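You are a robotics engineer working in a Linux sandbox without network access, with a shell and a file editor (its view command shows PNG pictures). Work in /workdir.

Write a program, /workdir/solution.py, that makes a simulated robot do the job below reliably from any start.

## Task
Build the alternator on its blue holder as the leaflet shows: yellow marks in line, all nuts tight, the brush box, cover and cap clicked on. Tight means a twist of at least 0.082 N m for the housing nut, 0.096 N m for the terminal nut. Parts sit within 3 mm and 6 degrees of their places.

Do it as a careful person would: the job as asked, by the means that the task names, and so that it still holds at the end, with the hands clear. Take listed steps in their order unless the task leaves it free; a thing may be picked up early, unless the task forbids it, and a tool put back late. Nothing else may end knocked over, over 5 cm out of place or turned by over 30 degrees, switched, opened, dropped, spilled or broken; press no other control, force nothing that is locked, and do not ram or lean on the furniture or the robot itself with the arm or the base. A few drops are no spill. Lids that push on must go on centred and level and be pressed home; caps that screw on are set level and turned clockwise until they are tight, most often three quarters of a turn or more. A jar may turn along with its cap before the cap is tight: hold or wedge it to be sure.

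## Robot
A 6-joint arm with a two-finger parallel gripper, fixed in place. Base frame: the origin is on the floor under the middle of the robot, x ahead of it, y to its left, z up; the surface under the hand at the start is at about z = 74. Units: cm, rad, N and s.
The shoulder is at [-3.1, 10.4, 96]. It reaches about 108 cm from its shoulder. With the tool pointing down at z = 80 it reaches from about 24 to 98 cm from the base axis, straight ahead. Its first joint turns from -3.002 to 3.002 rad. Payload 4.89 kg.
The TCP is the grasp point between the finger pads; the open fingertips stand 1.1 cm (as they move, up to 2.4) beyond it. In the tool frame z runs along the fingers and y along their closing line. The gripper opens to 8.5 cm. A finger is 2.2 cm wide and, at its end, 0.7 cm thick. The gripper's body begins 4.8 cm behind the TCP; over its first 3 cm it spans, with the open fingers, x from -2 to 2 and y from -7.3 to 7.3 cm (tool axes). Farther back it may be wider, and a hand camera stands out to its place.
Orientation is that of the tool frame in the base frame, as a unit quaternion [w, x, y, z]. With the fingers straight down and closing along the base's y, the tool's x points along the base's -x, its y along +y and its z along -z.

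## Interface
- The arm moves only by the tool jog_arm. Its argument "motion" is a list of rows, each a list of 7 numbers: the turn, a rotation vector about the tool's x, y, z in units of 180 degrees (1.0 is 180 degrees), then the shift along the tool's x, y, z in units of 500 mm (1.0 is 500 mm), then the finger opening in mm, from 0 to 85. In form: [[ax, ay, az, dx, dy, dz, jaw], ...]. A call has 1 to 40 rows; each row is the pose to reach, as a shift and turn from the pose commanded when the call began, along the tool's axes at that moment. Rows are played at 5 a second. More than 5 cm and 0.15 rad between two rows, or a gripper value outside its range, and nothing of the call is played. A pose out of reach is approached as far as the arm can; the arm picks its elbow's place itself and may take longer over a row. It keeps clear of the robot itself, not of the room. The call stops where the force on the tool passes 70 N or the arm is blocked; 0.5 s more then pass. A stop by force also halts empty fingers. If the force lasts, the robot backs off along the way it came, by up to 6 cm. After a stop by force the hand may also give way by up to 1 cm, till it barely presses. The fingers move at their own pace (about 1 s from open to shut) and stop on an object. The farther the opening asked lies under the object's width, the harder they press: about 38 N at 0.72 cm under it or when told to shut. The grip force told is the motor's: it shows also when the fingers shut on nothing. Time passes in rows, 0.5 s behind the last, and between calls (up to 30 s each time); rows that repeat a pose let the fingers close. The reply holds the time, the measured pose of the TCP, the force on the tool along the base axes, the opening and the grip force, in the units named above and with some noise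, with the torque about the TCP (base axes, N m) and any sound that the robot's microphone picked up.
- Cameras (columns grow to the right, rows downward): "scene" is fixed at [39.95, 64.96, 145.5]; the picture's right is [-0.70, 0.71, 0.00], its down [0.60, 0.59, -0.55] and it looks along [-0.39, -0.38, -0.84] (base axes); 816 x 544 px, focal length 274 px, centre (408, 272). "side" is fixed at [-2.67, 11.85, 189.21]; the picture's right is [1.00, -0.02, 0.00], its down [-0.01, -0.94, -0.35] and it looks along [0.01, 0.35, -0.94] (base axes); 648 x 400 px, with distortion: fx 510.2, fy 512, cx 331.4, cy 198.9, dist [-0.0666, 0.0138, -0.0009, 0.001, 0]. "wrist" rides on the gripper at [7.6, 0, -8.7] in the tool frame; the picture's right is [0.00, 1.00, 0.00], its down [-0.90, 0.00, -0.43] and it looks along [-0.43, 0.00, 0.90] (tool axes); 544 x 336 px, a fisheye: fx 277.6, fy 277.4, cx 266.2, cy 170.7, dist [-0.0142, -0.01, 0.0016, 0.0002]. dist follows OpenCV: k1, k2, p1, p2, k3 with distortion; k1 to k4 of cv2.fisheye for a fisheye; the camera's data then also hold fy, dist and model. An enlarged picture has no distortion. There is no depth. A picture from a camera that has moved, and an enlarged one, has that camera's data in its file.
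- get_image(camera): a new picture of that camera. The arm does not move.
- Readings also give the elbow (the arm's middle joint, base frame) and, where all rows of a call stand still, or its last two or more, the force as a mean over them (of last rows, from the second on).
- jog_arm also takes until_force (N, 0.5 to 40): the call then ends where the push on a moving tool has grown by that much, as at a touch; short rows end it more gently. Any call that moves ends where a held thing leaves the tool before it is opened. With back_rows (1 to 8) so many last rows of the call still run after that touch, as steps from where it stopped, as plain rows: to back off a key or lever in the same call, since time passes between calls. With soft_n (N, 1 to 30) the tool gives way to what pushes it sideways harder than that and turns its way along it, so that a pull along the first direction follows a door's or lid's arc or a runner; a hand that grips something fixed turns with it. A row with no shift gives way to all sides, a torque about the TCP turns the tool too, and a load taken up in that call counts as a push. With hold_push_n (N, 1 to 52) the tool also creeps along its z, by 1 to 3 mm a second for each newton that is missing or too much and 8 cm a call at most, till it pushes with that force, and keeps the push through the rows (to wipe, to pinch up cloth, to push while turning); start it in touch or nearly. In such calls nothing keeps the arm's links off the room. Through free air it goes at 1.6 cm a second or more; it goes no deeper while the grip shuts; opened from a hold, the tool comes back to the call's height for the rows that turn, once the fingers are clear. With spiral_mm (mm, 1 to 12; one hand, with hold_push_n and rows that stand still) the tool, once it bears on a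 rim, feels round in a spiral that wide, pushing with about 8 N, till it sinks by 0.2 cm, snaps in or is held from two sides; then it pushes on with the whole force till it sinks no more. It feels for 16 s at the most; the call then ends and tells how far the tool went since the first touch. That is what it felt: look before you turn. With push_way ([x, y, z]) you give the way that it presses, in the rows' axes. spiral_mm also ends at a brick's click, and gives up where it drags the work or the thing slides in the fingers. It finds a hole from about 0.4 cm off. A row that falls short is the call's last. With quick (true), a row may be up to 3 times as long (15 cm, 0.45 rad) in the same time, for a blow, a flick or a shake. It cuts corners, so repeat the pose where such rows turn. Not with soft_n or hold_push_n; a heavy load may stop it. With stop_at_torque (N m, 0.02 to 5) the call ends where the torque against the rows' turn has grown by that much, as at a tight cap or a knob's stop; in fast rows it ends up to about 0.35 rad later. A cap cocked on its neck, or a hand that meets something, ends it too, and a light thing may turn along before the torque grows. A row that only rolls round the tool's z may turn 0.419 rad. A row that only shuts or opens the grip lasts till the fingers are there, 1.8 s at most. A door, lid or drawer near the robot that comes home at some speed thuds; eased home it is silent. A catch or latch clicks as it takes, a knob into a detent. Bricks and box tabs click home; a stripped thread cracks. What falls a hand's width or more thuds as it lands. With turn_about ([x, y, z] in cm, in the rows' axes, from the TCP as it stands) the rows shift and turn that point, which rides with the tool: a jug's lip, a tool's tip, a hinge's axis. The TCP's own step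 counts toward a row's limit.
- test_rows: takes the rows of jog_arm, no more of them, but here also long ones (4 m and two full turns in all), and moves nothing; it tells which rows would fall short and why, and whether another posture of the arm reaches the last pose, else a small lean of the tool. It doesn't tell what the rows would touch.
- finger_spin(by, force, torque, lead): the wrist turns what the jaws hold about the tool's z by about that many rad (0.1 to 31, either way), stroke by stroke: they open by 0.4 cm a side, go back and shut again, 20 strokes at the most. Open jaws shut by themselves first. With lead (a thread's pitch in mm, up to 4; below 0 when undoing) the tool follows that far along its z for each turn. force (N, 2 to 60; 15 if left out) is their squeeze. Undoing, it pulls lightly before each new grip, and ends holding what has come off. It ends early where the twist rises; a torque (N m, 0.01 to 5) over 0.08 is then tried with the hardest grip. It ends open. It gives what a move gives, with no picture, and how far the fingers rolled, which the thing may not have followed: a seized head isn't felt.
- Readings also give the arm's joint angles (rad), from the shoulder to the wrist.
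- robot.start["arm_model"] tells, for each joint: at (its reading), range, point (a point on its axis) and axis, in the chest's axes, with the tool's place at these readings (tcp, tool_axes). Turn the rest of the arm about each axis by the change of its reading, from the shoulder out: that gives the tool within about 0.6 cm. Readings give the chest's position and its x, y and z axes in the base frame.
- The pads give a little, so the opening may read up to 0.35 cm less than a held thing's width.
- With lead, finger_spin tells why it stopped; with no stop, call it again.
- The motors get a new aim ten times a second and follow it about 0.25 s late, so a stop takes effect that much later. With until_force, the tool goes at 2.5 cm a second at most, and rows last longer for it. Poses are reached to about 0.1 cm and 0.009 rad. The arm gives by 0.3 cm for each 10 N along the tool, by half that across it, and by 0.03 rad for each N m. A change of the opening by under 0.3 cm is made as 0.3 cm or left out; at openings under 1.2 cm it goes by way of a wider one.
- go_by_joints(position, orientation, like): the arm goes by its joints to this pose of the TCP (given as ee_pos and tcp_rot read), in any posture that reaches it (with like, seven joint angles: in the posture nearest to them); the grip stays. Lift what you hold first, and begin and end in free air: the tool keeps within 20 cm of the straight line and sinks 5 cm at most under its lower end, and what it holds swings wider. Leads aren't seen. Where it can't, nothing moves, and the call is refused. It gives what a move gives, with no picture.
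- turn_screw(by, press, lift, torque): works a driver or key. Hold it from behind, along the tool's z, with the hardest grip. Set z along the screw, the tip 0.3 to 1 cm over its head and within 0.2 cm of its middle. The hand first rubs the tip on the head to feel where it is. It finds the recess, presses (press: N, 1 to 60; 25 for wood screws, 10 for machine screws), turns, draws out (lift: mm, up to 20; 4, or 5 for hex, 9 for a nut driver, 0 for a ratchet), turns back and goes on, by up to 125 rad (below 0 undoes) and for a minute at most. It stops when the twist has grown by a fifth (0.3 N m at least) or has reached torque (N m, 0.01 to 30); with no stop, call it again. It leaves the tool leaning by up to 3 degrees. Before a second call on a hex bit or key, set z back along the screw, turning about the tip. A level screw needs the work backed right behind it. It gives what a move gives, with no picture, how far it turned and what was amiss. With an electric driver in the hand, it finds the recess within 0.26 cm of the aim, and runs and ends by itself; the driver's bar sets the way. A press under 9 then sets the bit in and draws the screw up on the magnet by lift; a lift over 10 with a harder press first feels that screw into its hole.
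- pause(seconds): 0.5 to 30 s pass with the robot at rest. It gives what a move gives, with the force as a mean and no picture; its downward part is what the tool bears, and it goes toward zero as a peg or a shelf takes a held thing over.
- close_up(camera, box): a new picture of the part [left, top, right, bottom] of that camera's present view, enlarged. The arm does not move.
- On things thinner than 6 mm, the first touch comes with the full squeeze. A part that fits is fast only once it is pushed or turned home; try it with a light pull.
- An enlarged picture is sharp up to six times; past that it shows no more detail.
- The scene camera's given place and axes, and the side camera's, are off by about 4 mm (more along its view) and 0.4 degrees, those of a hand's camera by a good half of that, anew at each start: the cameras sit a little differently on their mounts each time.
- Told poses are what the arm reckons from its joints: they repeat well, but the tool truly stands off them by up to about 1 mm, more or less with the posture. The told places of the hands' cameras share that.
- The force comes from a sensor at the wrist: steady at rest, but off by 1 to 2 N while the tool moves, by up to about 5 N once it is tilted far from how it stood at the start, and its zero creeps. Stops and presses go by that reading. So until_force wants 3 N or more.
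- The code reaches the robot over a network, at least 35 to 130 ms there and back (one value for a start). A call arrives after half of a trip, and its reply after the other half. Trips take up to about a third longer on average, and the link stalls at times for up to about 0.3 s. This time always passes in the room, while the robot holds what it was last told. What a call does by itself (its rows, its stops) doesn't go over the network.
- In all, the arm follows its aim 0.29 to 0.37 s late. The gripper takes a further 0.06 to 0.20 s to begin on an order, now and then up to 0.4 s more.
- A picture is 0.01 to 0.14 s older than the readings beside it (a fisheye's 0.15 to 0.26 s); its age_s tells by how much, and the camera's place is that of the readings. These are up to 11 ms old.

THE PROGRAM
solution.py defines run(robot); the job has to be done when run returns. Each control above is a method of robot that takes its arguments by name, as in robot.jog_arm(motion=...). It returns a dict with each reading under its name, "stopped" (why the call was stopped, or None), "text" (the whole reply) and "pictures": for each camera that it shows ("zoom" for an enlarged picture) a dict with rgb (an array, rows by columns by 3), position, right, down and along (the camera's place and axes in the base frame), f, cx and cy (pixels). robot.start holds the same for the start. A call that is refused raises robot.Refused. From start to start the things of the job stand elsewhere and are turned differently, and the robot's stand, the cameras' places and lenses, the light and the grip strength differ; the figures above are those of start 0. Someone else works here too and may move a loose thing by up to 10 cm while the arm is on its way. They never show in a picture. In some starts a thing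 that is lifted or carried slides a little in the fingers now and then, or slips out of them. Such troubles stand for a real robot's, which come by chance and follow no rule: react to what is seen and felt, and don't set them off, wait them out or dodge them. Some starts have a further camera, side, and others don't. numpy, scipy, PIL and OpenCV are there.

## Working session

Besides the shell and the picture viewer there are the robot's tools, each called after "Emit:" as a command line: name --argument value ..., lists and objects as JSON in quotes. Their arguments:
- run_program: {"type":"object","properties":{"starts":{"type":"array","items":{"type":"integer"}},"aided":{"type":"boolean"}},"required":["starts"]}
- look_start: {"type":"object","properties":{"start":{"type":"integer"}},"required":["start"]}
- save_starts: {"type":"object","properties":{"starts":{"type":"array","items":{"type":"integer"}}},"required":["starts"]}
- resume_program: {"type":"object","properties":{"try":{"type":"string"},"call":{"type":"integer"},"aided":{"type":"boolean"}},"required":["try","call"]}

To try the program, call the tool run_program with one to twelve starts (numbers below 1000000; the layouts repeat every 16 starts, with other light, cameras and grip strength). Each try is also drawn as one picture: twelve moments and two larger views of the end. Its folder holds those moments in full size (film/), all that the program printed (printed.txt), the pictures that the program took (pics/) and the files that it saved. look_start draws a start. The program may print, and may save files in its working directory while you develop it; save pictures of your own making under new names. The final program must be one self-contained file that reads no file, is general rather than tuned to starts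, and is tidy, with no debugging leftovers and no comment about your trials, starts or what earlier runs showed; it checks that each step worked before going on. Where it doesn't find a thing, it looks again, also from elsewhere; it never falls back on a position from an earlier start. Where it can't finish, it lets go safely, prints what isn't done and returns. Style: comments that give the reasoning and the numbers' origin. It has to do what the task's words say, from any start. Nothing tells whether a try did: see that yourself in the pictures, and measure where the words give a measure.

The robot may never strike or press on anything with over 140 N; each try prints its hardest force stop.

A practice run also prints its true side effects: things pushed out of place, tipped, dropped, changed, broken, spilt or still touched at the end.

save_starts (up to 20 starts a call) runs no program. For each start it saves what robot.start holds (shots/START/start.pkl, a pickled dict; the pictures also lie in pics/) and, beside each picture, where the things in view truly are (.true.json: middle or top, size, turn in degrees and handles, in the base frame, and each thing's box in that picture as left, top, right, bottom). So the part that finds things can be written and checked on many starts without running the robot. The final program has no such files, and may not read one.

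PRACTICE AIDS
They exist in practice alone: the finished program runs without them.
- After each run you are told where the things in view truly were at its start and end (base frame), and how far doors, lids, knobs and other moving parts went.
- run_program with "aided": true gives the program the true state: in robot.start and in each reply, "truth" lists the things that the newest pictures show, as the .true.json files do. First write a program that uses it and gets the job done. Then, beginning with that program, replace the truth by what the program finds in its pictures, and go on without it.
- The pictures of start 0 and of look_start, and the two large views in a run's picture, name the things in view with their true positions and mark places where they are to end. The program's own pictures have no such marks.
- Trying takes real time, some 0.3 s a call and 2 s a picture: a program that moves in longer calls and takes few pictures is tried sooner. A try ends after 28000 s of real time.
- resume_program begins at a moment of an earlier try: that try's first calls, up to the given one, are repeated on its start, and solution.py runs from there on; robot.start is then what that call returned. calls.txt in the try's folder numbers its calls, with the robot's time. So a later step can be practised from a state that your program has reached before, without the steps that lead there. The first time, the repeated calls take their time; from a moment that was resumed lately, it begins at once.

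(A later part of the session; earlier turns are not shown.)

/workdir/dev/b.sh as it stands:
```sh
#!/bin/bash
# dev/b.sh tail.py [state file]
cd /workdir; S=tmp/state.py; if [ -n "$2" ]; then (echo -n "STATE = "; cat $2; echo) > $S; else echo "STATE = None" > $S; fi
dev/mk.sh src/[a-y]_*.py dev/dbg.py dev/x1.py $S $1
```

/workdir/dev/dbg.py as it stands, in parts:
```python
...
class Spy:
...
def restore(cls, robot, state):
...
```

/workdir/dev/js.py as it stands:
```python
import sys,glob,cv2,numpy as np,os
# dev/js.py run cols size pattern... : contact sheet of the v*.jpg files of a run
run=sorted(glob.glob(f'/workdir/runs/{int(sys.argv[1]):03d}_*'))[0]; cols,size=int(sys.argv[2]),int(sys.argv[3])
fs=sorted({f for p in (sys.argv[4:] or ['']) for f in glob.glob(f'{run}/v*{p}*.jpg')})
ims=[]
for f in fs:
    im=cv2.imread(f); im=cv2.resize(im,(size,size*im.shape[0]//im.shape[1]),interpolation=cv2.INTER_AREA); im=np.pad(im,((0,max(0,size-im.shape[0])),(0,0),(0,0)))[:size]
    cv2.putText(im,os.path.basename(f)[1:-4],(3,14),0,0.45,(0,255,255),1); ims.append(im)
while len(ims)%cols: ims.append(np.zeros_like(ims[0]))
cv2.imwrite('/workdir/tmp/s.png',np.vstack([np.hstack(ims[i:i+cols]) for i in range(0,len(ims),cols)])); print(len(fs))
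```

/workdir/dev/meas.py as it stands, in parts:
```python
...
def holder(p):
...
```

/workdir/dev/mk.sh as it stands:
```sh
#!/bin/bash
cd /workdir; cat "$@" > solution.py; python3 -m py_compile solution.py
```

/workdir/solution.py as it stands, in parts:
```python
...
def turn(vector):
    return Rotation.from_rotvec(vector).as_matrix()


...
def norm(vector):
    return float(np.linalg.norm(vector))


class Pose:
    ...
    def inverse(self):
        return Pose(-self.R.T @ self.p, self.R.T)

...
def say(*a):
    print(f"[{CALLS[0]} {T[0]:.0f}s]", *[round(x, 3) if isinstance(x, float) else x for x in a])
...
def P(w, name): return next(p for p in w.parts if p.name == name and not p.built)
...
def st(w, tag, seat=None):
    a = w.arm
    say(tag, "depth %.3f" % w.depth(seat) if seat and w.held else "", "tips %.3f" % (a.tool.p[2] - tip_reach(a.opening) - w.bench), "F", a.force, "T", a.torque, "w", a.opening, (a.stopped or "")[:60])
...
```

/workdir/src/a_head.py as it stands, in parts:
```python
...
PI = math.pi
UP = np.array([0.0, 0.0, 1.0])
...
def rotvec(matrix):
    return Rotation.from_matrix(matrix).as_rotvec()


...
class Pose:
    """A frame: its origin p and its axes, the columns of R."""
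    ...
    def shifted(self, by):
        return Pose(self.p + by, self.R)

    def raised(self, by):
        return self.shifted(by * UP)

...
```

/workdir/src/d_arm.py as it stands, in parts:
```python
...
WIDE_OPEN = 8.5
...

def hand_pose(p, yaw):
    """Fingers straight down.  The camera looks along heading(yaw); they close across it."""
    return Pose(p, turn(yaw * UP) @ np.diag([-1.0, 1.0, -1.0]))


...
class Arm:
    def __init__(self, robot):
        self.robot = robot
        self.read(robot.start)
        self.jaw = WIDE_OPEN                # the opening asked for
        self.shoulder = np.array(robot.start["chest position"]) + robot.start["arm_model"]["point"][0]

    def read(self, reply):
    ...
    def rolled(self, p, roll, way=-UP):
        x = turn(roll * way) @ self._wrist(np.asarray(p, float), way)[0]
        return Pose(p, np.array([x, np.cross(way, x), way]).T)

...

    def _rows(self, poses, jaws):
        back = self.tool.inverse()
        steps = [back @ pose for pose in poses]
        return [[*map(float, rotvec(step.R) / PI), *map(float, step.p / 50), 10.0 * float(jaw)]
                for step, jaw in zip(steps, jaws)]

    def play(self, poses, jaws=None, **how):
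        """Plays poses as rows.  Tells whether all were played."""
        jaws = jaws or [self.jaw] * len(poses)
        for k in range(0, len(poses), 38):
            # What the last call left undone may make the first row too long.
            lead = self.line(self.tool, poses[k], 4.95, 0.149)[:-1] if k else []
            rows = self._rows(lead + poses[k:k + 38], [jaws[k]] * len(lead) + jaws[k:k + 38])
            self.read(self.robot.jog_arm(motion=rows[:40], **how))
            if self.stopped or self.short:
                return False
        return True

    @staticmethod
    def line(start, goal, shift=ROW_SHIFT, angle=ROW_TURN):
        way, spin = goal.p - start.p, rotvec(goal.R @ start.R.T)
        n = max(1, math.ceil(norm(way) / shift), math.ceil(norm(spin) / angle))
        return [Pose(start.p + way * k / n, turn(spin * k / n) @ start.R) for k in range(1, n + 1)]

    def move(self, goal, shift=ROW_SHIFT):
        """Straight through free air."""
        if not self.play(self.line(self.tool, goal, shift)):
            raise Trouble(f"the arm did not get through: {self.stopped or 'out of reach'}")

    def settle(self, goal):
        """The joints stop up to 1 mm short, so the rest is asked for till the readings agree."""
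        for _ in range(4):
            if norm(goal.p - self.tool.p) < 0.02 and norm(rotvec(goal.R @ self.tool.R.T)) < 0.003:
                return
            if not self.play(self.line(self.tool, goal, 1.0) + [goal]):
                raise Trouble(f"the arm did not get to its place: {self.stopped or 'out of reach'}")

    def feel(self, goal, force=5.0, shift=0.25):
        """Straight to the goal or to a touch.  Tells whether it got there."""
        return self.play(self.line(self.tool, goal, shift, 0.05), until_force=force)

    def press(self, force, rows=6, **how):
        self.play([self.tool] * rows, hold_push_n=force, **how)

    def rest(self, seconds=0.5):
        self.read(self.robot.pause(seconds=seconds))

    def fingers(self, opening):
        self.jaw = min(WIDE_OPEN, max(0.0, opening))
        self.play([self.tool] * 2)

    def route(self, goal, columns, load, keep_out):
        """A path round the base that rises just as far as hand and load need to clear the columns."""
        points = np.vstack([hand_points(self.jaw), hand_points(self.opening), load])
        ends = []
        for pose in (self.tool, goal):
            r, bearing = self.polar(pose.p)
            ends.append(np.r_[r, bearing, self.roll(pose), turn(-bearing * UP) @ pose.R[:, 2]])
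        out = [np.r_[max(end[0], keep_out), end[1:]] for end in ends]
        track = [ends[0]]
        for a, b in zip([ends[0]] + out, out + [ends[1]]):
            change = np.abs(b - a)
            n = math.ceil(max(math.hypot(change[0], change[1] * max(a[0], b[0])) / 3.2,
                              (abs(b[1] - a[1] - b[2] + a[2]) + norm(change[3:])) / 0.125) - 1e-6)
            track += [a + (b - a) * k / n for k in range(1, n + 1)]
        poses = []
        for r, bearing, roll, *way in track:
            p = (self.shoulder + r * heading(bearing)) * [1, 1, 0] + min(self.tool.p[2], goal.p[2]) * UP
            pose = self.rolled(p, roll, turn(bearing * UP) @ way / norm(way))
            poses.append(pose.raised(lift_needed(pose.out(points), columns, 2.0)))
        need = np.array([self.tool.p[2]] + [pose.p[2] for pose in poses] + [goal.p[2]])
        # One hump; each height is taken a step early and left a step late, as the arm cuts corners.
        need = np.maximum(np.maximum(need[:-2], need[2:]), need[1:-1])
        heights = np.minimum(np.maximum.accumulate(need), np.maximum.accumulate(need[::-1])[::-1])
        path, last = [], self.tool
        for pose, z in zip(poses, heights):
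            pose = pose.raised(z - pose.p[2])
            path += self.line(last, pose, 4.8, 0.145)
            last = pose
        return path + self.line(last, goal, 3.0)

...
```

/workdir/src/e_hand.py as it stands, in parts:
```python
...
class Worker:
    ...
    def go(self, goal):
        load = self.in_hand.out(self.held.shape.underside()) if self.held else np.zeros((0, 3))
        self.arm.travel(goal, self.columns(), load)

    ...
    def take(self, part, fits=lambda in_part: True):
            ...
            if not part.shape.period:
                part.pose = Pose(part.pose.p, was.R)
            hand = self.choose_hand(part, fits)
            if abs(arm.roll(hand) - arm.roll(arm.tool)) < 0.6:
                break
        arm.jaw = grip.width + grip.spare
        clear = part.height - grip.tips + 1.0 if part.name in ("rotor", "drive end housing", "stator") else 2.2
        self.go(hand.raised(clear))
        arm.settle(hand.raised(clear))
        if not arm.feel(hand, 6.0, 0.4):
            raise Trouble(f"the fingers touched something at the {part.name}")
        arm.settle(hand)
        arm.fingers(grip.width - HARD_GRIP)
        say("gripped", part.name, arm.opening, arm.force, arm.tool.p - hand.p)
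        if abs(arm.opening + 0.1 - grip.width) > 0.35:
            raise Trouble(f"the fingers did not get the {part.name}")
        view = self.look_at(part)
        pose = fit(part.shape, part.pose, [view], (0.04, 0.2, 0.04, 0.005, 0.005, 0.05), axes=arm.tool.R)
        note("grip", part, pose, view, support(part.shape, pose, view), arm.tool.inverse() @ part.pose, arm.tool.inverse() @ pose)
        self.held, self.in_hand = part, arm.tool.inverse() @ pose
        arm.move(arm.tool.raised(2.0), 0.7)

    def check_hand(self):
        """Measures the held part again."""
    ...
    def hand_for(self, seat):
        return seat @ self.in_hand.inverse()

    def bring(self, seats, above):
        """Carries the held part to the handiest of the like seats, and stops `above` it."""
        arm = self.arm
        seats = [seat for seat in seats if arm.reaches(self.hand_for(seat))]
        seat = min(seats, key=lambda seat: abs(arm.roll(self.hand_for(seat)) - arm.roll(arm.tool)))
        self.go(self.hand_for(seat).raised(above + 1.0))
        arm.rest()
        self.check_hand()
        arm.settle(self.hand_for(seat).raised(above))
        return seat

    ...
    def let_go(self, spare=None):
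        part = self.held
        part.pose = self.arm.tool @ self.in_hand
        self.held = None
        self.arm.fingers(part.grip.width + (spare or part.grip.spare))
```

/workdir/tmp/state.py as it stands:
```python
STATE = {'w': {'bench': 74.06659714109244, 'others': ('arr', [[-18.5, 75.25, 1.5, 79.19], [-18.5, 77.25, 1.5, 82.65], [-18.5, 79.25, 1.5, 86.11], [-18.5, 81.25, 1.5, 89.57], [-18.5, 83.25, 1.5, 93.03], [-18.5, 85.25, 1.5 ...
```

Emit:
resume_program --try "010_start0" --call 17 --aided true

```text
start 0: the program ran to its end; ended at 69 s after 29 calls; force stops 0; side effects: alt front is still touched; picture: runs/011_start0/film.png
truly, at the start (base frame, cm): drive end housing middle [1.6, 38.5, 78.9], turned 67.0 degrees; large bearing middle [8.3, 68.2, 74.5], turned 77.0 degrees; wound stator middle [-17.7, 52.4, 76.2], turned 0.0 degrees; small rotor middle [-31.0, 52.9, 80.9], turned -44.0 degrees; small bearing middle [33.8, 35.9, 74.4], turned 52.0 degrees; bearing sleeve middle [-11.9, 36.3, 74.5], turned 49.0 degrees; slip ring housing middle [-37.2, 73.3, 79.0], turned -137.0 degrees; small rectifier middle [28.1, 54.9, 75.0], turned -149.0 degrees; blue regulator middle [15.6, 44.1, 75.0], turned 48.0 degrees; terminal bush middle [12.7, 58.7, 75.2], turned -32.0 degrees; housing nut middle [17.0, 33.1, 74.5], turned 56.0 degrees; housing nut middle [15.8, 50.9, 74.5], turned 43.0 degrees; housing nut middle [35.4, 74.1, 74.5], turned -45.0 degrees; housing nut middle [25.9, 47.2, 74.5], turned -178.0 degrees; brush box middle [37.9, 61.5, 75.0], turned -144.0 degrees; end cover middle [32.4, 83.1, 76.3], turned 171.0 degrees
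truly, at the end (base frame, cm): drive end housing middle [1.7, 38.6, 80.3], turned 67.0 degrees; large bearing middle [8.3, 68.2, 74.5], turned 77.0 degrees; wound stator middle [-17.7, 52.4, 76.2], turned 0.0 degrees; small rotor middle [-31.0, 52.9, 80.9], turned -44.0 degrees; small bearing middle [33.8, 35.9, 74.4], turned 52.0 degrees; bearing sleeve middle [-11.9, 36.3, 74.5], turned 49.0 degrees; slip ring housing middle [-37.2, 73.3, 79.0], turned -137.0 degrees; small rectifier middle [28.1, 54.9, 75.0], turned -149.0 degrees; blue regulator middle [15.6, 44.1, 75.0], turned 48.0 degrees; terminal bush middle [12.7, 58.7, 75.2], turned -32.0 degrees; housing nut middle [17.0, 33.1, 74.5], turned 56.0 degrees; housing nut middle [15.8, 50.9, 74.5], turned 43.0 degrees; housing nut middle [35.4, 74.1, 74.5], turned -45.0 degrees; housing nut middle [25.9, 47.2, 74.5], turned -178.0 degrees; brush box middle [37.9, 61.5, 75.0], turned -144.0 degrees; end cover middle [32.4, 83.1, 76.3], turned 171.0 degrees
002  0.002] [1.33, -0.049, 0.0, 2.386, 2.335, 1.569, -1.41]
[20 36s] rest [-0.005  0.046 -0.038] [ 0.002 -0.002  0.002] [1.33, -0.049, 0.0, 2.386, 2.335, 1.569, -1.41]
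[21 37s] corr [-0.015 -0.084  0.082] [ 0.002 -0.002  0.002] [1.332, -0.042, 0.0, 2.384, 2.339, 1.569, -1.41]
[22 38s] corr [-0.015  0.046 -0.028] [-0.004  0.003  0.002] [1.333, -0.051, 0.0, 2.391, 2.344, 1.573, -1.407]
[23 39s] corr [-0.015  0.046 -0.028] [-0.004  0.003  0.002] [1.333, -0.051, 0.0, 2.391, 2.344, 1.573, -1.407]
[24 40s] corr [ 0.075 -0.024 -0.038] [ 0.004 -0.003 -0.008] [1.333, -0.047, 0.0, 2.384, 2.335, 1.569, -1.417]
[25 41s] rest [ 0.075 -0.024 -0.038] [ 0.004 -0.003 -0.008] [1.333, -0.047, 0.0, 2.384, 2.335, 1.569, -1.417]
[26 47s] feel [-0.055  0.046  0.062] [ 0.004 -0.003 -0.   ] [1.33, 0.253, 0.0, 2.48, 2.728, 1.569, -1.412]
[27 48s] rest [-0.055  0.036  0.052] [ 0.004 -0.003 -0.   ] [1.33, 0.251, 0.0, 2.48, 2.73, 1.569, -1.412]
[28 49s] corr [ 0.015 -0.024  0.042] [-0.004  0.003 -0.   ] [1.335, 0.253, 0.0, 2.482, 2.74, 1.574, -1.407]
[29 50s] rest [ 0.025 -0.014  0.052] [-0.004  0.003  0.002] [1.335, 0.253, 0.0, 2.482, 2.74, 1.573, -1.407]
[30 51s] corr [ 0.015 -0.024 -0.058] [-0.004  0.003  0.002] [1.335, 0.25, 0.0, 2.482, 2.735, 1.573, -1.407]
[31 52s] rest [ 0.015 -0.024 -0.048] [-0.004  0.003  0.002] [1.335, 0.25, 0.0, 2.482, 2.737, 1.573, -1.407]
[32 53s] corr [-0.015  0.026  0.012] [ 0.004 -0.003 -0.   ] [1.33, 0.251, 0.0, 2.48, 2.726, 1.569, -1.41]
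[33 54s] rest [-0.045  0.056  0.062] [ 0.004 -0.003 -0.   ] [1.33, 0.251, 0.0, 2.48, 2.728, 1.569, -1.412]
[34 56s] grip  tips 0.708 F [ 0.29 -0.56  1.07] T [ 0.16 -0.02  0.  ] w 4.47 
37.3
[35 58s] up  tips 0.808 F [ 0.56 -0.5  -3.27] T [0.07 0.08 0.  ] w 4.47 
38.1 
[36 59s] up  tips 1.038 F [ 0.29 -0.26 -2.76] T [0.05 0.05 0.  ] w 4.47 
37.0 
[37 60s] up  tips 1.368 F [-0.01 -0.4   0.43] T [-0.07  0.01 -0.01] w 4.47 
37.4 
[38 61s] up  tips 1.498 F [-0.07 -0.32 -1.01] T [-0.01  0.03 -0.01] w 4.47 
37.2 
[39 63s] up  tips 1.618 F [ 0.44 -0.22 -3.23] T [ 0.02  0.01 -0.02] w 4.47 
37.2 
[40 64s] up  tips 1.988 F [ 0.2  -0.47 -3.2 ] T [ 0.11  0.05 -0.01] w 4.47 
36.4 
[41 65s] up  tips 2.108 F [ 0.3  -0.47 -3.26] T [ 0.07  0.08 -0.02] w 4.47 
36.4 
[42 66s] up  tips 2.338 F [ 0.32 -0.17 -3.04] T [-0.01  0.02 -0.01] w 4.47 
37.1 
[43 68s] up  tips 2.468 F [ 0.6   0.04 -3.01] T [-0.02  0.09 -0.02] w 4.47 
37.1 
[44 69s] up  tips 2.688 F [ 0.28  0.16 -3.09] T [-0.01 -0.01 -0.02] w 4.47 
36.4 
[([1.7, 38.6, 80.3], None)]
```

```bash
cd /workdir && cat > dev/r1.py <<'EOF'
def run(robot):
    robot = Spy(robot); w = restore(Worker, robot, STATE); a = w.arm
    g = a.rolled(w.holder.pose.p + 15 * UP, -1.0)
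    w.go(g); cmd = Pose(a.tool.p, g.R); p0 = cmd.p.copy(); out = open("log.txt", "w")
    def step(d, n, hold=0, tag="", **kw):
        nonlocal cmd
        d = np.array(d, float); q = cmd.R.T @ d / 50
        rows = [[0, 0, 0, *map(float, q * min(k, n) / n), 0] for k in range(1, n + hold + 1)]
        a.read(robot.jog_arm(motion=rows, **kw)); cmd = cmd.shifted(d)
        j = robot.last["joint angles"]
        print(tag, d, n, np.round(10 * (a.tool.p - cmd.p), 1), np.round(1000 * rotvec(a.tool.R @ cmd.R.T)), j[0], j[5], j[6], a.force if tag == "c" else "", file=out)
    for i in range(2): step([0, 0, 0], 2)
    for i in range(10): step([0.03, 0, 0], 1)
    for i in range(10): step([-0.03, 0, 0], 1)
    for i in range(3): step([0.2, 0, 0], 10)
    for i in range(3): step([-0.2, 0, 0], 10)
    for i in range(3): step([0, 0.2, 0], 10)
    for i in range(3): step([0, -0.2, 0], 10)
    for i in range(6): step([0, 0, -0.5], 5)
    for i in range(6): step([0, 0, -0.5], 5, until_force=5)
    for i in range(4): step([0, 0, -0.25], 10)
    # fingers into the ring's bore, then sideways against it
    g2 = Pose(w.holder.pose.p + [1.1, 0, 5.0], hand_pose((0, 0, 0), PI / 2).R)
    w.go(g2.raised(3)); a.move(g2, 1); cmd = Pose(a.tool.p, g2.R)
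    for i in range(24):
        step([0.06, 0, 0], 3, 2, "c")
        if abs(a.force[0]) > 12: break
    for i in range(8): step([-0.06, 0, 0], 3, 2, "c")
    a.move(g2, 1); a.move(g2.raised(4))
EOF
dev/b.sh dev/r1.py runs/010_start0/state_cal.txt
```

```text
(no output)
```

Emit:
resume_program --try "010_start0" --call 17 --aided true

```text
start 0: the program ran to its end; ended at 166 s after 80 calls; force stops 0; side effects: none; picture: runs/012_start0/film.png
truly, at the start (base frame, cm): drive end housing middle [1.6, 38.5, 78.9], turned 67.0 degrees; large bearing middle [8.3, 68.2, 74.5], turned 77.0 degrees; wound stator middle [-17.7, 52.4, 76.2], turned 0.0 degrees; small rotor middle [-31.0, 52.9, 80.9], turned -44.0 degrees; small bearing middle [33.8, 35.9, 74.4], turned 52.0 degrees; bearing sleeve middle [-11.9, 36.3, 74.5], turned 49.0 degrees; slip ring housing middle [-37.2, 73.3, 79.0], turned -137.0 degrees; small rectifier middle [28.1, 54.9, 75.0], turned -149.0 degrees; blue regulator middle [15.6, 44.1, 75.0], turned 48.0 degrees; terminal bush middle [12.7, 58.7, 75.2], turned -32.0 degrees; housing nut middle [17.0, 33.1, 74.5], turned 56.0 degrees; housing nut middle [15.8, 50.9, 74.5], turned 43.0 degrees; housing nut middle [35.4, 74.1, 74.5], turned -45.0 degrees; housing nut middle [25.9, 47.2, 74.5], turned -178.0 degrees; brush box middle [37.9, 61.5, 75.0], turned -144.0 degrees; end cover middle [32.4, 83.1, 76.3], turned 171.0 degrees
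truly, at the end (base frame, cm): drive end housing middle [1.6, 38.5, 78.9], turned 67.0 degrees; large bearing middle [8.3, 68.2, 74.5], turned 77.0 degrees; wound stator middle [-17.7, 52.4, 76.2], turned 0.0 degrees; small rotor middle [-31.0, 52.9, 80.9], turned -44.0 degrees; small bearing middle [33.8, 35.9, 74.4], turned 52.0 degrees; bearing sleeve middle [-11.9, 36.3, 74.5], turned 49.0 degrees; slip ring housing middle [-37.2, 73.3, 79.0], turned -137.0 degrees; small rectifier middle [28.1, 54.9, 75.0], turned -149.0 degrees; blue regulator middle [15.6, 44.1, 75.0], turned 48.0 degrees; terminal bush middle [12.7, 58.7, 75.2], turned -32.0 degrees; housing nut middle [15.8, 50.9, 74.5], turned 43.0 degrees; housing nut middle [35.4, 74.1, 74.5], turned -45.0 degrees; housing nut middle [25.9, 47.2, 74.5], turned -178.0 degrees; brush box middle [37.9, 61.5, 75.0], turned -144.0 degrees; end cover middle [32.4, 83.1, 76.3], turned 171.0 degrees; terminal nut middle [19.8, 53.9, 74.4], turned 24.0 degrees
```

```bash
cd /workdir && cat runs/012_start0/log.txt | tr -s ' ' | sed 's/\. / /g; s/\.\]/]/g'
```

```text
 [0 0 0] 2 [ 0.1 0.1 -0.1] [ 2 -1 -6] 1.395 1.571 -0.997 
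 [0 0 0] 2 [0.1 0.1 0 ] [ 2 -1 -6] 1.395 1.571 -0.997 
 [0.03 0 0 ] 1 [-0.2 0.1 0 ] [ 2 -1 -6] 1.395 1.571 -0.997 
 [0.03 0 0 ] 1 [ 0.3 0.7 -0.1] [ 0 0 -6] 1.393 1.571 -0.998 
 [0.03 0 0 ] 1 [ 0 0.7 -0.1] [ 2 -1 -6] 1.393 1.571 -0.998 
 [0.03 0 0 ] 1 [-0.3 0.7 -0.1] [ 2 -1 -6] 1.393 1.571 -0.998 
 [0.03 0 0 ] 1 [ 0 -0.1 -0.2] [ 2 -1 -6] 1.391 1.571 -1.0 
 [0.03 0 0 ] 1 [-0.3 -0.1 -0.2] [ 2 -1 -6] 1.391 1.571 -1.0 
 [0.03 0 0 ] 1 [ 0.1 0.7 -0.1] [ 2 -1 -6] 1.389 1.571 -1.002 
 [0.03 0 0 ] 1 [-0.2 0.7 -0.1] [ 2 -1 -6] 1.389 1.571 -1.002 
 [0.03 0 0 ] 1 [-0.5 0.7 -0.1] [ 2 -1 -6] 1.391 1.571 -1.002 
 [0.03 0 0 ] 1 [-0.8 0.7 -0.1] [ 2 -1 -6] 1.391 1.571 -1.002 
 [-0.03 0 0 ] 1 [-0.5 0.7 -0.1] [ 2 -1 -6] 1.391 1.571 -1.002 
 [-0.03 0 0 ] 1 [-0.2 0.7 -0.1] [ 2 -1 -6] 1.391 1.571 -1.002 
 [-0.03 0 0 ] 1 [ 0.1 0.7 -0.1] [ 2 -1 -6] 1.391 1.571 -1.002 
 [-0.03 0 0 ] 1 [ 0.4 0.7 -0.1] [ 2 -1 -6] 1.391 1.571 -1.002 
 [-0.03 0 0 ] 1 [ 0.7 0.7 -0.1] [ 2 -1 -6] 1.391 1.571 -1.002 
 [-0.03 0 0 ] 1 [ 0.2 0.1 -0.1] [ 2 -1 -6] 1.391 1.571 -1.0 
 [-0.03 0 0 ] 1 [ 0 0.7 -0.2] [ 2 -1 -6] 1.393 1.571 -0.998 
 [-0.03 0 0 ] 1 [ 0.3 0.7 -0.2] [ 2 -1 -6] 1.393 1.571 -0.998 
 [-0.03 0 0 ] 1 [ 0.6 0.7 -0.2] [ 2 -1 -6] 1.393 1.571 -0.998 
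 [-0.03 0 0 ] 1 [ 0.9 0.7 -0.2] [ 2 -1 -6] 1.393 1.571 -0.998 
 [0.2 0 0 ] 10 [-0.1 0.7 -0.3] [ 2 -1 -6] 1.391 1.571 -1.0 
 [0.2 0 0 ] 10 [ 0.7 0.8 -0.3] [ 0 0 -6] 1.386 1.571 -1.005 
 [0.2 0 0 ] 10 [0.1 0.8 0 ] [ 2 -1 -6] 1.382 1.571 -1.009 
 [-0.2 0 0 ] 10 [ 0.8 0.4 -0.4] [ 2 -1 -6] 1.386 1.571 -1.005 
 [-0.2 0 0 ] 10 [-0.1 0.4 -0.3] [ 2 -1 -6] 1.391 1.571 -1.0 
 [-0.2 0 0 ] 10 [ 0.6 0.6 -0.3] [ 2 -1 -6] 1.393 1.571 -0.998 
 [0 0.2 0 ] 10 [-0.2 0.6 -0.2] [ 2 -1 -6] 1.395 1.571 -0.997 
 [0 0.2 0 ] 10 [-0.3 0.2 -0.3] [ 2 -1 -6] 1.396 1.571 -0.995 
 [0 0.2 0 ] 10 [ 0.6 0.3 -0.2] [ 2 -1 -6] 1.395 1.571 -0.997 
 [ 0 -0.2 0 ] 10 [ 0.5 1.1 -0.3] [ 2 -1 -6] 1.395 1.571 -0.997 
 [ 0 -0.2 0 ] 10 [-0.4 0.9 0 ] [ 2 -1 -6] 1.395 1.571 -0.997 
 [ 0 -0.2 0 ] 10 [ 0.5 0.4 -0.1] [ 2 -1 -6] 1.393 1.571 -0.998 
 [ 0 0 -0.5] 5 [ 0.5 0.8 -0.2] [ 2 -1 -6] 1.393 1.571 -0.998 
 [ 0 0 -0.5] 5 [-0.3 0.1 0.4] [ 0 0 -6] 1.395 1.571 -0.997 
 [ 0 0 -0.5] 5 [-0.3 0.2 0 ] [ 2 -1 -6] 1.395 1.571 -0.997 
 [ 0 0 -0.5] 5 [-0.1 0.4 -0.1] [ 2 -1 -6] 1.395 1.571 -0.997 
 [ 0 0 -0.5] 5 [-0.5 0.1 -0.3] [ 0 0 -6] 1.395 1.571 -0.997 
 [ 0 0 -0.5] 5 [-0.5 0.2 0.2] [ 2 -1 -6] 1.395 1.571 -0.997 
 [ 0 0 -0.5] 5 [-0.4 0.2 -0.3] [ 0 0 -6] 1.395 1.571 -0.997 
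 [ 0 0 -0.5] 5 [-0.2 0.6 -0.2] [ 2 -1 -6] 1.395 1.571 -0.997 
 [ 0 0 -0.5] 5 [-0.3 0.6 0.5] [ 2 -1 -6] 1.395 1.571 -0.997 
 [ 0 0 -0.5] 5 [-0.2 0.6 -0.2] [ 0 0 -6] 1.395 1.571 -0.997 
 [ 0 0 -0.5] 5 [ 0.1 1.2 -0.2] [ 2 -1 -6] 1.395 1.571 -0.997 
 [ 0 0 -0.5] 5 [-0.1 0.3 0.6] [ 2 -1 -6] 1.395 1.571 -0.997 
 [ 0 0 -0.25] 10 [-0.3 0.5 -0.1] [ 2 -1 -6] 1.395 1.571 -0.997 
 [ 0 0 -0.25] 10 [0 0.6 0.5] [ 2 -1 -6] 1.395 1.571 -0.997 
 [ 0 0 -0.25] 10 [-0.2 0.3 -0.2] [ 2 -1 -6] 1.395 1.571 -0.997 
 [ 0 0 -0.25] 10 [-0.1 0.2 0.2] [ 2 -1 -6] 1.395 1.571 -0.997 
c [0.06 0 0 ] 3 [-0.7 0.1 0.1] [0 3 6] 1.375 1.569 -0.201 [0.36 0.1 0.24]
c [0.06 0 0 ] 3 [-0.7 -1 0.1] [-1 1 6] 1.374 1.569 -0.202 [ 0.16 0.19 -0.06]
c [0.06 0 0 ] 3 [-0.8 0 0 ] [-1 1 6] 1.372 1.569 -0.202 [-0.06 -0.09 -0.53]
c [0.06 0 0 ] 3 [-0.5 -0.8 0.3] [0 3 6] 1.372 1.569 -0.204 [-0.05 0.39 -0.3 ]
c [0.06 0 0 ] 3 [-0.5 -0.1 0 ] [-1 1 6] 1.37 1.569 -0.206 [ 0.22 -0.01 -0.29]
c [0.06 0 0 ] 3 [-0.3 -0.9 0.1] [0 3 6] 1.368 1.569 -0.206 [ 0.14 0.21 -0.42]
c [0.06 0 0 ] 3 [ 0 -0.1 0.1] [-1 1 6] 1.368 1.569 -0.208 [ 0.4 -0.03 -0.29]
c [0.06 0 0 ] 3 [-0.7 -0.1 0.2] [-1 1 6] 1.368 1.569 -0.208 [ 0.41 -0.09 -0.28]
c [0.06 0 0 ] 3 [-0.9 -1 0 ] [-1 1 6] 1.367 1.569 -0.209 [-0.16 -0.4 0.11]
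c [0.06 0 0 ] 3 [-1.4 -0.9 0.1] [-1 4 6] 1.367 1.569 -0.209 [-1.85 -2.37 0.59]
c [0.06 0 0 ] 3 [-2 -0.9 0.1] [-1 4 6] 1.365 1.567 -0.211 [-3.68 -0.23 0.2 ]
c [0.06 0 0 ] 3 [-2.6 -0.9 0.1] [-1 4 6] 1.365 1.566 -0.213 [-5.6 -2.4 0.7]
c [0.06 0 0 ] 3 [-3.1 -0.9 0.1] [-1 7 7] 1.363 1.564 -0.215 [-7.56 -0.09 0.31]
c [0.06 0 0 ] 3 [-3.7 -0.9 0.1] [-3 8 7] 1.363 1.562 -0.215 [-9.44 -2.15 0.87]
c [0.06 0 0 ] 3 [-4.3 -0.9 0.1] [-3 8 7] 1.363 1.562 -0.215 [-9.52 -2.18 0.84]
c [0.06 0 0 ] 3 [-4.9 -1 0.1] [-1 10 7] 1.361 1.562 -0.216 [-11.56 0.21 0.42]
c [0.06 0 0 ] 3 [-5.5 -0.9 0.1] [-3 8 6] 1.363 1.562 -0.213 [-13.52 -2.01 0.71]
c [-0.06 0 0 ] 3 [-4.9 -0.9 0.1] [-3 8 6] 1.363 1.562 -0.213 [-13.56 -2.01 0.67]
c [-0.06 0 0 ] 3 [-4.3 -0.9 0.1] [-1 7 6] 1.363 1.564 -0.213 [-11.64 0.17 0.03]
c [-0.06 0 0 ] 3 [-3.8 -0.9 0.1] [-1 4 3] 1.365 1.566 -0.209 [-9.7 -2.17 0.49]
c [-0.06 0 0 ] 3 [-3.2 -0.9 0.1] [-1 4 3] 1.365 1.567 -0.209 [-7.87 -0.09 -0.06]
c [-0.06 0 0 ] 3 [-2.6 -0.9 0.1] [-1 4 3] 1.365 1.569 -0.206 [-5.97 -2.38 0.34]
c [-0.06 0 0 ] 3 [-2 -0.9 0.1] [-1 1 3] 1.367 1.569 -0.206 [-4.15 -0.33 -0.21]
c [-0.06 0 0 ] 3 [-1.4 -0.9 0.1] [-1 1 3] 1.367 1.569 -0.206 [-4.07 -0.23 -0.18]
c [-0.06 0 0 ] 3 [-0.9 -0.9 0.1] [-3 0 0] 1.367 1.573 -0.204 [-2.27 -2.45 0.28]
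```

```bash
cd /workdir
python3 - <<'EOF'
p='src/d_arm.py'; s=open(p).read()
s=s.replace('''        self.read(robot.start)
        self.jaw = WIDE_OPEN                # the opening asked for
''','''        self.read(robot.start)
        self.aim, self.doubt = self.tool, SCATTER       # the commanded pose, and its covariance
        self.jaw = WIDE_OPEN                            # the opening asked for
''')
s=s.replace('''

def hand_pose(p, yaw):''','''# The joints move in steps, so the readings scatter this much round the commanded pose.
SCATTER = np.diag([0.035, 0.035, 0.035, 0.0025, 0.0025, 0.004]) ** 2


def hand_pose(p, yaw):''',1)
a=s.index("    def _rows(self"); b=s.index("    @staticmethod\n    def line")
s=s[:a]+'''    def _rows(self, poses, jaws):
        back = self.aim.inverse()
        steps = [back @ pose for pose in poses]
        return [[*map(float, rotvec(step.R) / PI), *map(float, step.p / 50), 10.0 * float(jaw)]
                for step, jaw in zip(steps, jaws)]

    def _track(self, aim):
        """Rows count from the commanded pose, which is not told: a Kalman filter follows it."""
        swing = np.eye(6)
        swing[:3, 3:] = np.cross(np.eye(3), aim.p - self.aim.p).T
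        self.aim, self.doubt = aim, swing @ self.doubt @ swing.T + 0.03 * SCATTER
        if norm(self.force[:2]) < 2.5 and -6.0 < self.force[2] < 3.0:       # nothing bends the arm
            gain = self.doubt @ np.linalg.inv(self.doubt + SCATTER)
            step = gain @ np.r_[self.tool.p - aim.p, rotvec(self.tool.R @ aim.R.T)]
            self.aim = Pose(aim.p + step[:3], turn(step[3:]) @ aim.R)
            self.doubt = self.doubt - gain @ self.doubt

    def _lose_track(self):
        """After the robot has steered by itself.  It gives by 0.03 cm for each newton."""
        self.aim, self.doubt = self.tool.shifted(-0.03 * max(self.force[2], 0) * UP), 25 * SCATTER

    def play(self, poses, jaws=None, **how):
        """Plays poses as rows.  Tells whether all were played."""
        todo = list(zip(poses, jaws or [self.jaw] * len(poses)))
        while todo:
            todo[:0] = [(pose, todo[0][1]) for pose in self.line(self.aim, todo[0][0], 4.95, 0.149)[:-1]]
            (poses, jaws), todo = zip(*todo[:40]), todo[40:]
            self.read(self.robot.jog_arm(motion=self._rows(poses, jaws), **how))
            way = poses[-1].p - self.aim.p
            if "on the row's line" in (self.stopped or "") and norm(way) > 0.01:
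                self._track(Pose(self.aim.p + way * ((self.tool.p - self.aim.p) @ way) / (way @ way), poses[-1].R))
            elif self.stopped or self.short or "hold_push_n" in how:
                self._lose_track()
            else:
                self._track(poses[-1])
            if self.stopped or self.short:
                return False
        return True

'''+s[b:]
a=s.index("    def settle("); b=s.index("    def feel(")
s=s[:a]+s[b:]
s=s.replace("self.line(self.tool, goal, shift)","self.line(self.aim, goal, shift)").replace("self.line(self.tool, goal, shift, 0.05)","self.line(self.aim, goal, shift, 0.05)")
s=s.replace("[self.tool] * rows","[self.aim] * rows").replace("self.play([self.tool] * 2)","self.play([self.aim] * 2)")
s=s.replace("for pose in (self.tool, goal):","for pose in (self.aim, goal):").replace("min(self.tool.p[2], goal.p[2])","min(self.aim.p[2], goal.p[2])").replace("need = np.array([self.tool.p[2]]","need = np.array([self.aim.p[2]]").replace("path, last = [], self.tool","path, last = [], self.aim")
open(p,'w').write(s)
p='src/e_hand.py'; s=open(p).read()
s=s.replace("        arm.settle(hand.raised(clear))\n","").replace("        arm.settle(hand)\n","").replace("arm.settle(self.hand_for(seat).raised(above))","arm.move(self.hand_for(seat).raised(above), 0.5)").replace("arm.move(arm.tool.raised(2.0), 0.7)","arm.move(arm.aim.raised(2.0), 0.7)")
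open(p,'w').write(s)
EOF
cat > dev/r1.py <<'EOF'
def run(robot):
    robot = Spy(robot); w = restore(Worker, robot, STATE); a = w.arm; a._lose_track()
    for name in ("rotor", "stator", "drive end housing", "slip ring housing", "large bearing"):
        p = P(w, name)
        try:
            w.take(p); home = w.arm.aim.raised(-2.0); seat = home @ w.in_hand
            a.rest(); st(w, "lifted"); w.check_hand()
            for g in (a.rolled([2.5, 56, 104], 0.0), a.rolled([30, 50, 104], 1.0), home.raised(2)):
                w.go(g); a.rest(); w.check_hand(); say("  off", a.tool.p - g.p, a.aim.p - g.p)
            a.feel(w.hand_for(seat).raised(-0.5), 5); st(w, "down", seat)
            w.let_go(); a.move(a.aim.raised(3))
        except Trouble as e:
            say("TROUBLE", e); w.held = None; a.fingers(a.opening + 1.5); a.move(a.aim.raised(3))
EOF
dev/b.sh dev/r1.py runs/010_start0/state_cal.txt
```

```text
(no output)
```

Emit:
resume_program --try "010_start0" --call 17 --aided true

```text
start 0: the program ran to its end; ended at 236 s after 115 calls; force stops 0; side effects: none; picture: runs/013_start0/film.png
truly, at the start (base frame, cm): drive end housing middle [1.6, 38.5, 78.9], turned 67.0 degrees; large bearing middle [8.3, 68.2, 74.5], turned 77.0 degrees; wound stator middle [-17.7, 52.4, 76.2], turned 0.0 degrees; small rotor middle [-31.0, 52.9, 80.9], turned -44.0 degrees; small bearing middle [33.8, 35.9, 74.4], turned 52.0 degrees; bearing sleeve middle [-11.9, 36.3, 74.5], turned 49.0 degrees; slip ring housing middle [-37.2, 73.3, 79.0], turned -137.0 degrees; small rectifier middle [28.1, 54.9, 75.0], turned -149.0 degrees; blue regulator middle [15.6, 44.1, 75.0], turned 48.0 degrees; terminal bush middle [12.7, 58.7, 75.2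], turned -32.0 degrees; housing nut middle [17.0, 33.1, 74.5], turned 56.0 degrees; housing nut middle [15.8, 50.9, 74.5], turned 43.0 degrees; housing nut middle [35.4, 74.1, 74.5], turned -45.0 degrees; housing nut middle [25.9, 47.2, 74.5], turned -178.0 degrees; brush box middle [37.9, 61.5, 75.0], turned -144.0 degrees; end cover middle [32.4, 83.1, 76.3], turned 171.0 degrees
truly, at the end (base frame, cm): drive end housing middle [1.6, 38.6, 78.9], turned 66.0 degrees; large bearing middle [8.4, 68.1, 74.5], turned 77.0 degrees; wound stator middle [-17.6, 52.5, 76.2], turned -1.0 degrees; small rotor middle [-30.9, 52.9, 80.9], turned -44.0 degrees; small bearing middle [33.8, 35.9, 74.4], turned 52.0 degrees; bearing sleeve middle [-11.9, 36.3, 74.5], turned 49.0 degrees; slip ring housing middle [-37.2, 73.3, 79.0], turned -137.0 degrees; small rectifier middle [28.1, 54.9, 75.0], turned -149.0 degrees; blue regulator middle [15.6, 44.1, 75.0], turned 48.0 degrees; terminal bush middle [12.7, 58.7, 75.2], turned -32.0 degrees; housing nut middle [15.8, 50.9, 74.5], turned 43.0 degrees; housing nut middle [35.4, 74.1, 74.5], turned -45.0 degrees; brush box middle [37.9, 61.5, 75.0], turned -144.0 degrees; end cover middle [32.4, 83.1, 76.3], turned 171.0 degrees; terminal nut middle [19.8, 53.9, 74.4], turned 24.0 degrees; terminal cap middle [28.0, 40.5, 74.7], turned 24.0 degrees
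he tool changed by as much a
[91 162s] look slip ring housing [-37.229  73.333  74.02 ] -2.392 tilt 0.000 sup 0.97 
[94 169s] gripped slip ring housing 2.96 [ 0.12 -0.15  0.09] [ 0.019 -0.003 -0.038]
[95 169s] grip slip ring housing [-37.216  73.324  74.03 ] -2.393 tilt 0.001 sup 0.87 d=[ 0.009  0.014 -0.01 ] r=[0.001 0.    0.   ]
[97 172s] lifted  tips 5.630 F [ 0.36 -0.17 -3.09] T [ 0.04  0.02 -0.01] w 2.96 
[98 172s] hand slip ring housing [-37.269  73.382  76.048] -2.394 tilt 0.005 sup 0.86 d=[ 0.009 -0.059 -0.008] r=[ 0.005 -0.     0.001]
[101 178s] hand slip ring housing [ 2.542 56.037 97.963] 1.773 tilt 0.007 sup 0.83 d=[-0.084  0.052  0.005] r=[-0.006 -0.002  0.001]
[101 178s]   off [-0.01 -0.06 -0.01] [-0.014 -0.045 -0.007]
[104 184s] hand slip ring housing [30.053 49.99  97.934] 0.26 tilt 0.004 sup 0.78 d=[0.007 0.068 0.019] r=[-0.004  0.003 -0.001]
[104 184s]   off [-0.01 -0.03 -0.02] [-0.003 -0.027 -0.015]
[107 192s] hand slip ring housing [-37.284  73.399  76.048] -2.393 tilt 0.012 sup 0.87 d=[ 0.016 -0.065 -0.024] r=[ 0.008 -0.004 -0.   ]
[107 192s]   off [-0.002  0.037 -0.002] [ 0.01   0.032 -0.007]
[108 196s] down depth 0.006 tips 3.630 F [-0.2  0.  -2.1] T [ 0.02 -0.03  0.02] w 2.96 stopped in row 11: the force on the tool changed by as much 
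[113 205s] look large bearing [ 8.302 68.225 74.01 ] -0.0 tilt 0.000 sup 0.91 
[116 212s] gripped large bearing 3.48 [ 0.2   0.22 -0.07] [-0.042  0.065 -0.052]
[117 212s] grip large bearing [ 8.333 68.223 74.019] 0.001 tilt 0.005 sup 0.89 d=[ 0.017 -0.027 -0.009] r=[-0.001 -0.005 -0.001]
[119 214s] lifted  tips 2.359 F [ 0.46 -0.37 -1.23] T [ 0.03  0.07 -0.01] w 3.48 
[120 214s] hand large bearing [ 8.312 68.231 75.992] 0.001 tilt 0.022 sup 0.91 d=[-0.05   0.03   0.047] r=[-0.001 -0.017  0.   ]
[123 219s] hand large bearing [  2.488  55.98  101.153] -0.695 tilt 0.025 sup 0.93 d=[-0.047  0.025  0.039] r=[-0.002 -0.005 -0.   ]
[123 219s]   off [ 0.   -0.02 -0.05] [-0.007 -0.009 -0.014]
[126 224s] hand large bearing [ 30.013  50.024 101.068] -2.21 tilt 0.029 sup 0.97 d=[-0.009  0.012  0.065] r=[0.001 0.001 0.   ]
[126 224s]   off [-0.01  0.   -0.07] [ 0.003 -0.007 -0.02 ]
[129 231s] hand large bearing [ 8.272 68.346 75.977] 0.001 tilt 0.040 sup 0.94 d=[-0.024 -0.062 -0.049] r=[ 0.005 -0.007  0.   ]
[129 231s]   off [-0.009  0.03   0.03 ] [-0.009  0.015  0.011]
[130 233s] down depth -0.112 tips 0.359 F [ 0.2  0.  -0.6] T [0.   0.01 0.02] w 3.48 stopped in row 10: the force on the tool changed by as much
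```

```bash
cd /workdir && cat runs/013_start0/printed.txt | tr -s ' ' | head -48; python3 dev/js.py 13 6 330 look grip
```

```text
[20 39s] look rotor [-30.979 52.917 74.109] 0.01 tilt 0.000 sup 0.64 
[23 46s] gripped rotor 1.16 [ 0.12 -0.01 -0.11] [-0.041 0.003 -0.009]
[24 46s] grip rotor [-31.013 52.97 74.087] -0.001 tilt 0.002 sup 0.67 d=[-0.004 -0.063 0.023] r=[-0. -0.002 0.001]
[26 49s] lifted tips 11.873 F [ 0.49 -0.62 -10.44] T [0.09 0.07 0.01] w 1.16 
[27 49s] hand rotor [-31.038 52.88 76.018] -0.001 tilt 0.010 sup 0.75 d=[-0.053 -0.018 0.008] r=[ 0.003 -0.007 0. ]
[30 55s] hand rotor [ 2.593 56.202 91.636] -2.265 tilt 0.020 sup 0.69 d=[-0.141 0.018 -0.047] r=[ 0.002 -0.01 0. ]
[30 55s] off [ 0.02 0.05 -0.04] [0. 0. 0.]
[33 61s] hand rotor [30.124 50.144 91.734] 2.499 tilt 0.017 sup 0.71 d=[0.017 0.019 0.021] r=[0.001 0.002 0. ]
[33 61s] off [-0.01 0.16 0.08] [0. 0. 0.]
[36 70s] hand rotor [-31.056 52.828 76.058] -0.001 tilt 0.014 sup 0.68 d=[ 0.024 -0.048 0.026] r=[0.002 0. 0. ]
[36 70s] off [ 0.033 -0.082 -0.042] [0. 0. 0.]
[37 73s] down depth -0.001 tips 9.963 F [ 0.2 -0.4 -8.8] T [0.12 0. 0.01] w 1.16 stopped in row 10: the force on the tool changed by as much 
[42 78s] look stator [-17.71 52.481 74.055] 0.0 tilt 0.000 sup 0.82 
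[45 85s] gripped stator 1.25 [-0.19 -1.18 0.15] [ 0.002 -0.03 0.055]
[46 85s] grip stator [-17.637 52.468 74.053] 0.001 tilt 0.003 sup 0.80 d=[0.068 0.033 0.002] r=[ 0.002 -0.002 -0.001]
[48 88s] lifted tips 3.934 F [ 0.33 -0.25 -6.18] T [-0.21 -0.01 0. ] w 1.25 
[49 88s] hand stator [-17.635 52.426 76.003] 0.001 tilt 0.004 sup 0.80 d=[-0.013 0.022 0.03 ] r=[-0.004 -0.003 -0. ]
[52 94s] hand stator [ 6.678 55.247 99.517] -2.009 tilt 0.015 sup 0.79 d=[-0.056 0.018 0.036] r=[-0.01 -0. 0. ]
[52 94s] off [-0.06 0.01 0. ] [-0.027 0.009 0.01 ]
[55 99s] hand stator [29.437 45.751 99.554] 2.758 tilt 0.012 sup 0.81 d=[0.033 0.037 0.018] r=[-0.001 0.002 -0. ]
[55 99s] off [0. 0. 0.04] [-0.004 -0.015 0.013]
[58 109s] hand stator [-17.612 52.437 75.956] -0.005 tilt 0.015 sup 0.81 d=[ 0.024 -0.038 -0.026] r=[ 0.002 -0.002 0. ]
[58 109s] off [-0.021 -0.005 0.018] [-0.009 -0.001 0.009]
[59 112s] down depth 0.070 tips 1.974 F [-0.1 0. -5.2] T [-0.25 -0.08 0.02] w 1.25 stopped in row 11: the force on the tool changed by as much 
[65 118s] look drive end housing [ 1.481 38.328 74.056] 1.173 tilt 0.000 sup 0.89 
[69 129s] gripped drive end housing 4.47 [ 0.3 -0.18 1.07] [-0.041 -0.008 -0.007]
[70 129s] grip drive end housing [ 1.526 38.356 74.078] 1.172 tilt 0.003 sup 0.88 d=[ 0.031 -0.044 -0.022] r=[ 0.001 -0.002 0.001]
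[72 132s] lifted tips 2.708 F [ 0.3 -0.02 -2.99] T [0. 0.03 0. ] w 4.47 
[73 132s] hand drive end housing [ 1.502 38.264 76.076] 1.174 tilt 0.003 sup 0.89 d=[-0.006 0.049 -0.018] r=[-0.002 -0.001 -0.002]
[77 137s] hand drive end housing [ 2.484 55.996 101.074] -0.177 tilt 0.002 sup 0.87 d=[-0.003 -0.008 0.012] r=[-0. 0.005 0.004]
[77 137s] off [-0.03 0.05 -0.02] [-0.014 0.021 -0.011]
[80 142s] hand drive end housing [ 29.848 49.926 100.964] -1.709 tilt 0.021 sup 0.46 d=[ 0.074 -0.042 0.14 ] r=[0.008 0.019 0.018]
[80 142s] off [-0.02 -0.01 0.01] [-0.004 -0.01 0.009]
[84 151s] hand drive end housing [ 1.526 38.281 75.708] 1.126 tilt 0.008 sup 0.90 d=[-0.041 0.049 0.246] r=[-0.008 -0.012 0.02 ]
[84 151s] off [-0.011 0.001 0.007] [-0.012 -0.001 0.008]
[85 153s] down depth 0.037 tips 1.148 F [ 0.3 -0.3 -2.5] T [0.05 0.03 0.02] w 4.47 stopped in row 9: the force on the tool changed by as much a
[91 162s] look slip ring housing [-37.229 73.333 74.02 ] -2.392 tilt 0.000 sup 0.97 
[94 169s] gripped slip ring housing 2.96 [ 0.12 -0.15 0.09] [ 0.019 -0.003 -0.038]
[95 169s] grip slip ring housing [-37.216 73.324 74.03 ] -2.393 tilt 0.001 sup 0.87 d=[ 0.009 0.014 -0.01 ] r=[0.001 0. 0. ]
[97 172s] lifted tips 5.630 F [ 0.36 -0.17 -3.09] T [ 0.04 0.02 -0.01] w 2.96 
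[98 172s] hand slip ring housing [-37.269 73.382 76.048] -2.394 tilt 0.005 sup 0.86 d=[ 0.009 -0.059 -0.008] r=[ 0.005 -0. 0.001]
[101 178s] hand slip ring housing [ 2.542 56.037 97.963] 1.773 tilt 0.007 sup 0.83 d=[-0.084 0.052 0.005] r=[-0.006 -0.002 0.001]
[101 178s] off [-0.01 -0.06 -0.01] [-0.014 -0.045 -0.007]
[104 184s] hand slip ring housing [30.053 49.99 97.934] 0.26 tilt 0.004 sup 0.78 d=[0.007 0.068 0.019] r=[-0.004 0.003 -0.001]
[104 184s] off [-0.01 -0.03 -0.02] [-0.003 -0.027 -0.015]
[107 192s] hand slip ring housing [-37.284 73.399 76.048] -2.393 tilt 0.012 sup 0.87 d=[ 0.016 -0.065 -0.024] r=[ 0.008 -0.004 -0. ]
[107 192s] off [-0.002 0.037 -0.002] [ 0.01 0.032 -0.007]
[108 196s] down depth 0.006 tips 3.630 F [-0.2 0. -2.1] T [ 0.02 -0.03 0.02] w 2.96 stopped in row 11: the force on the tool changed by as much 
10
```

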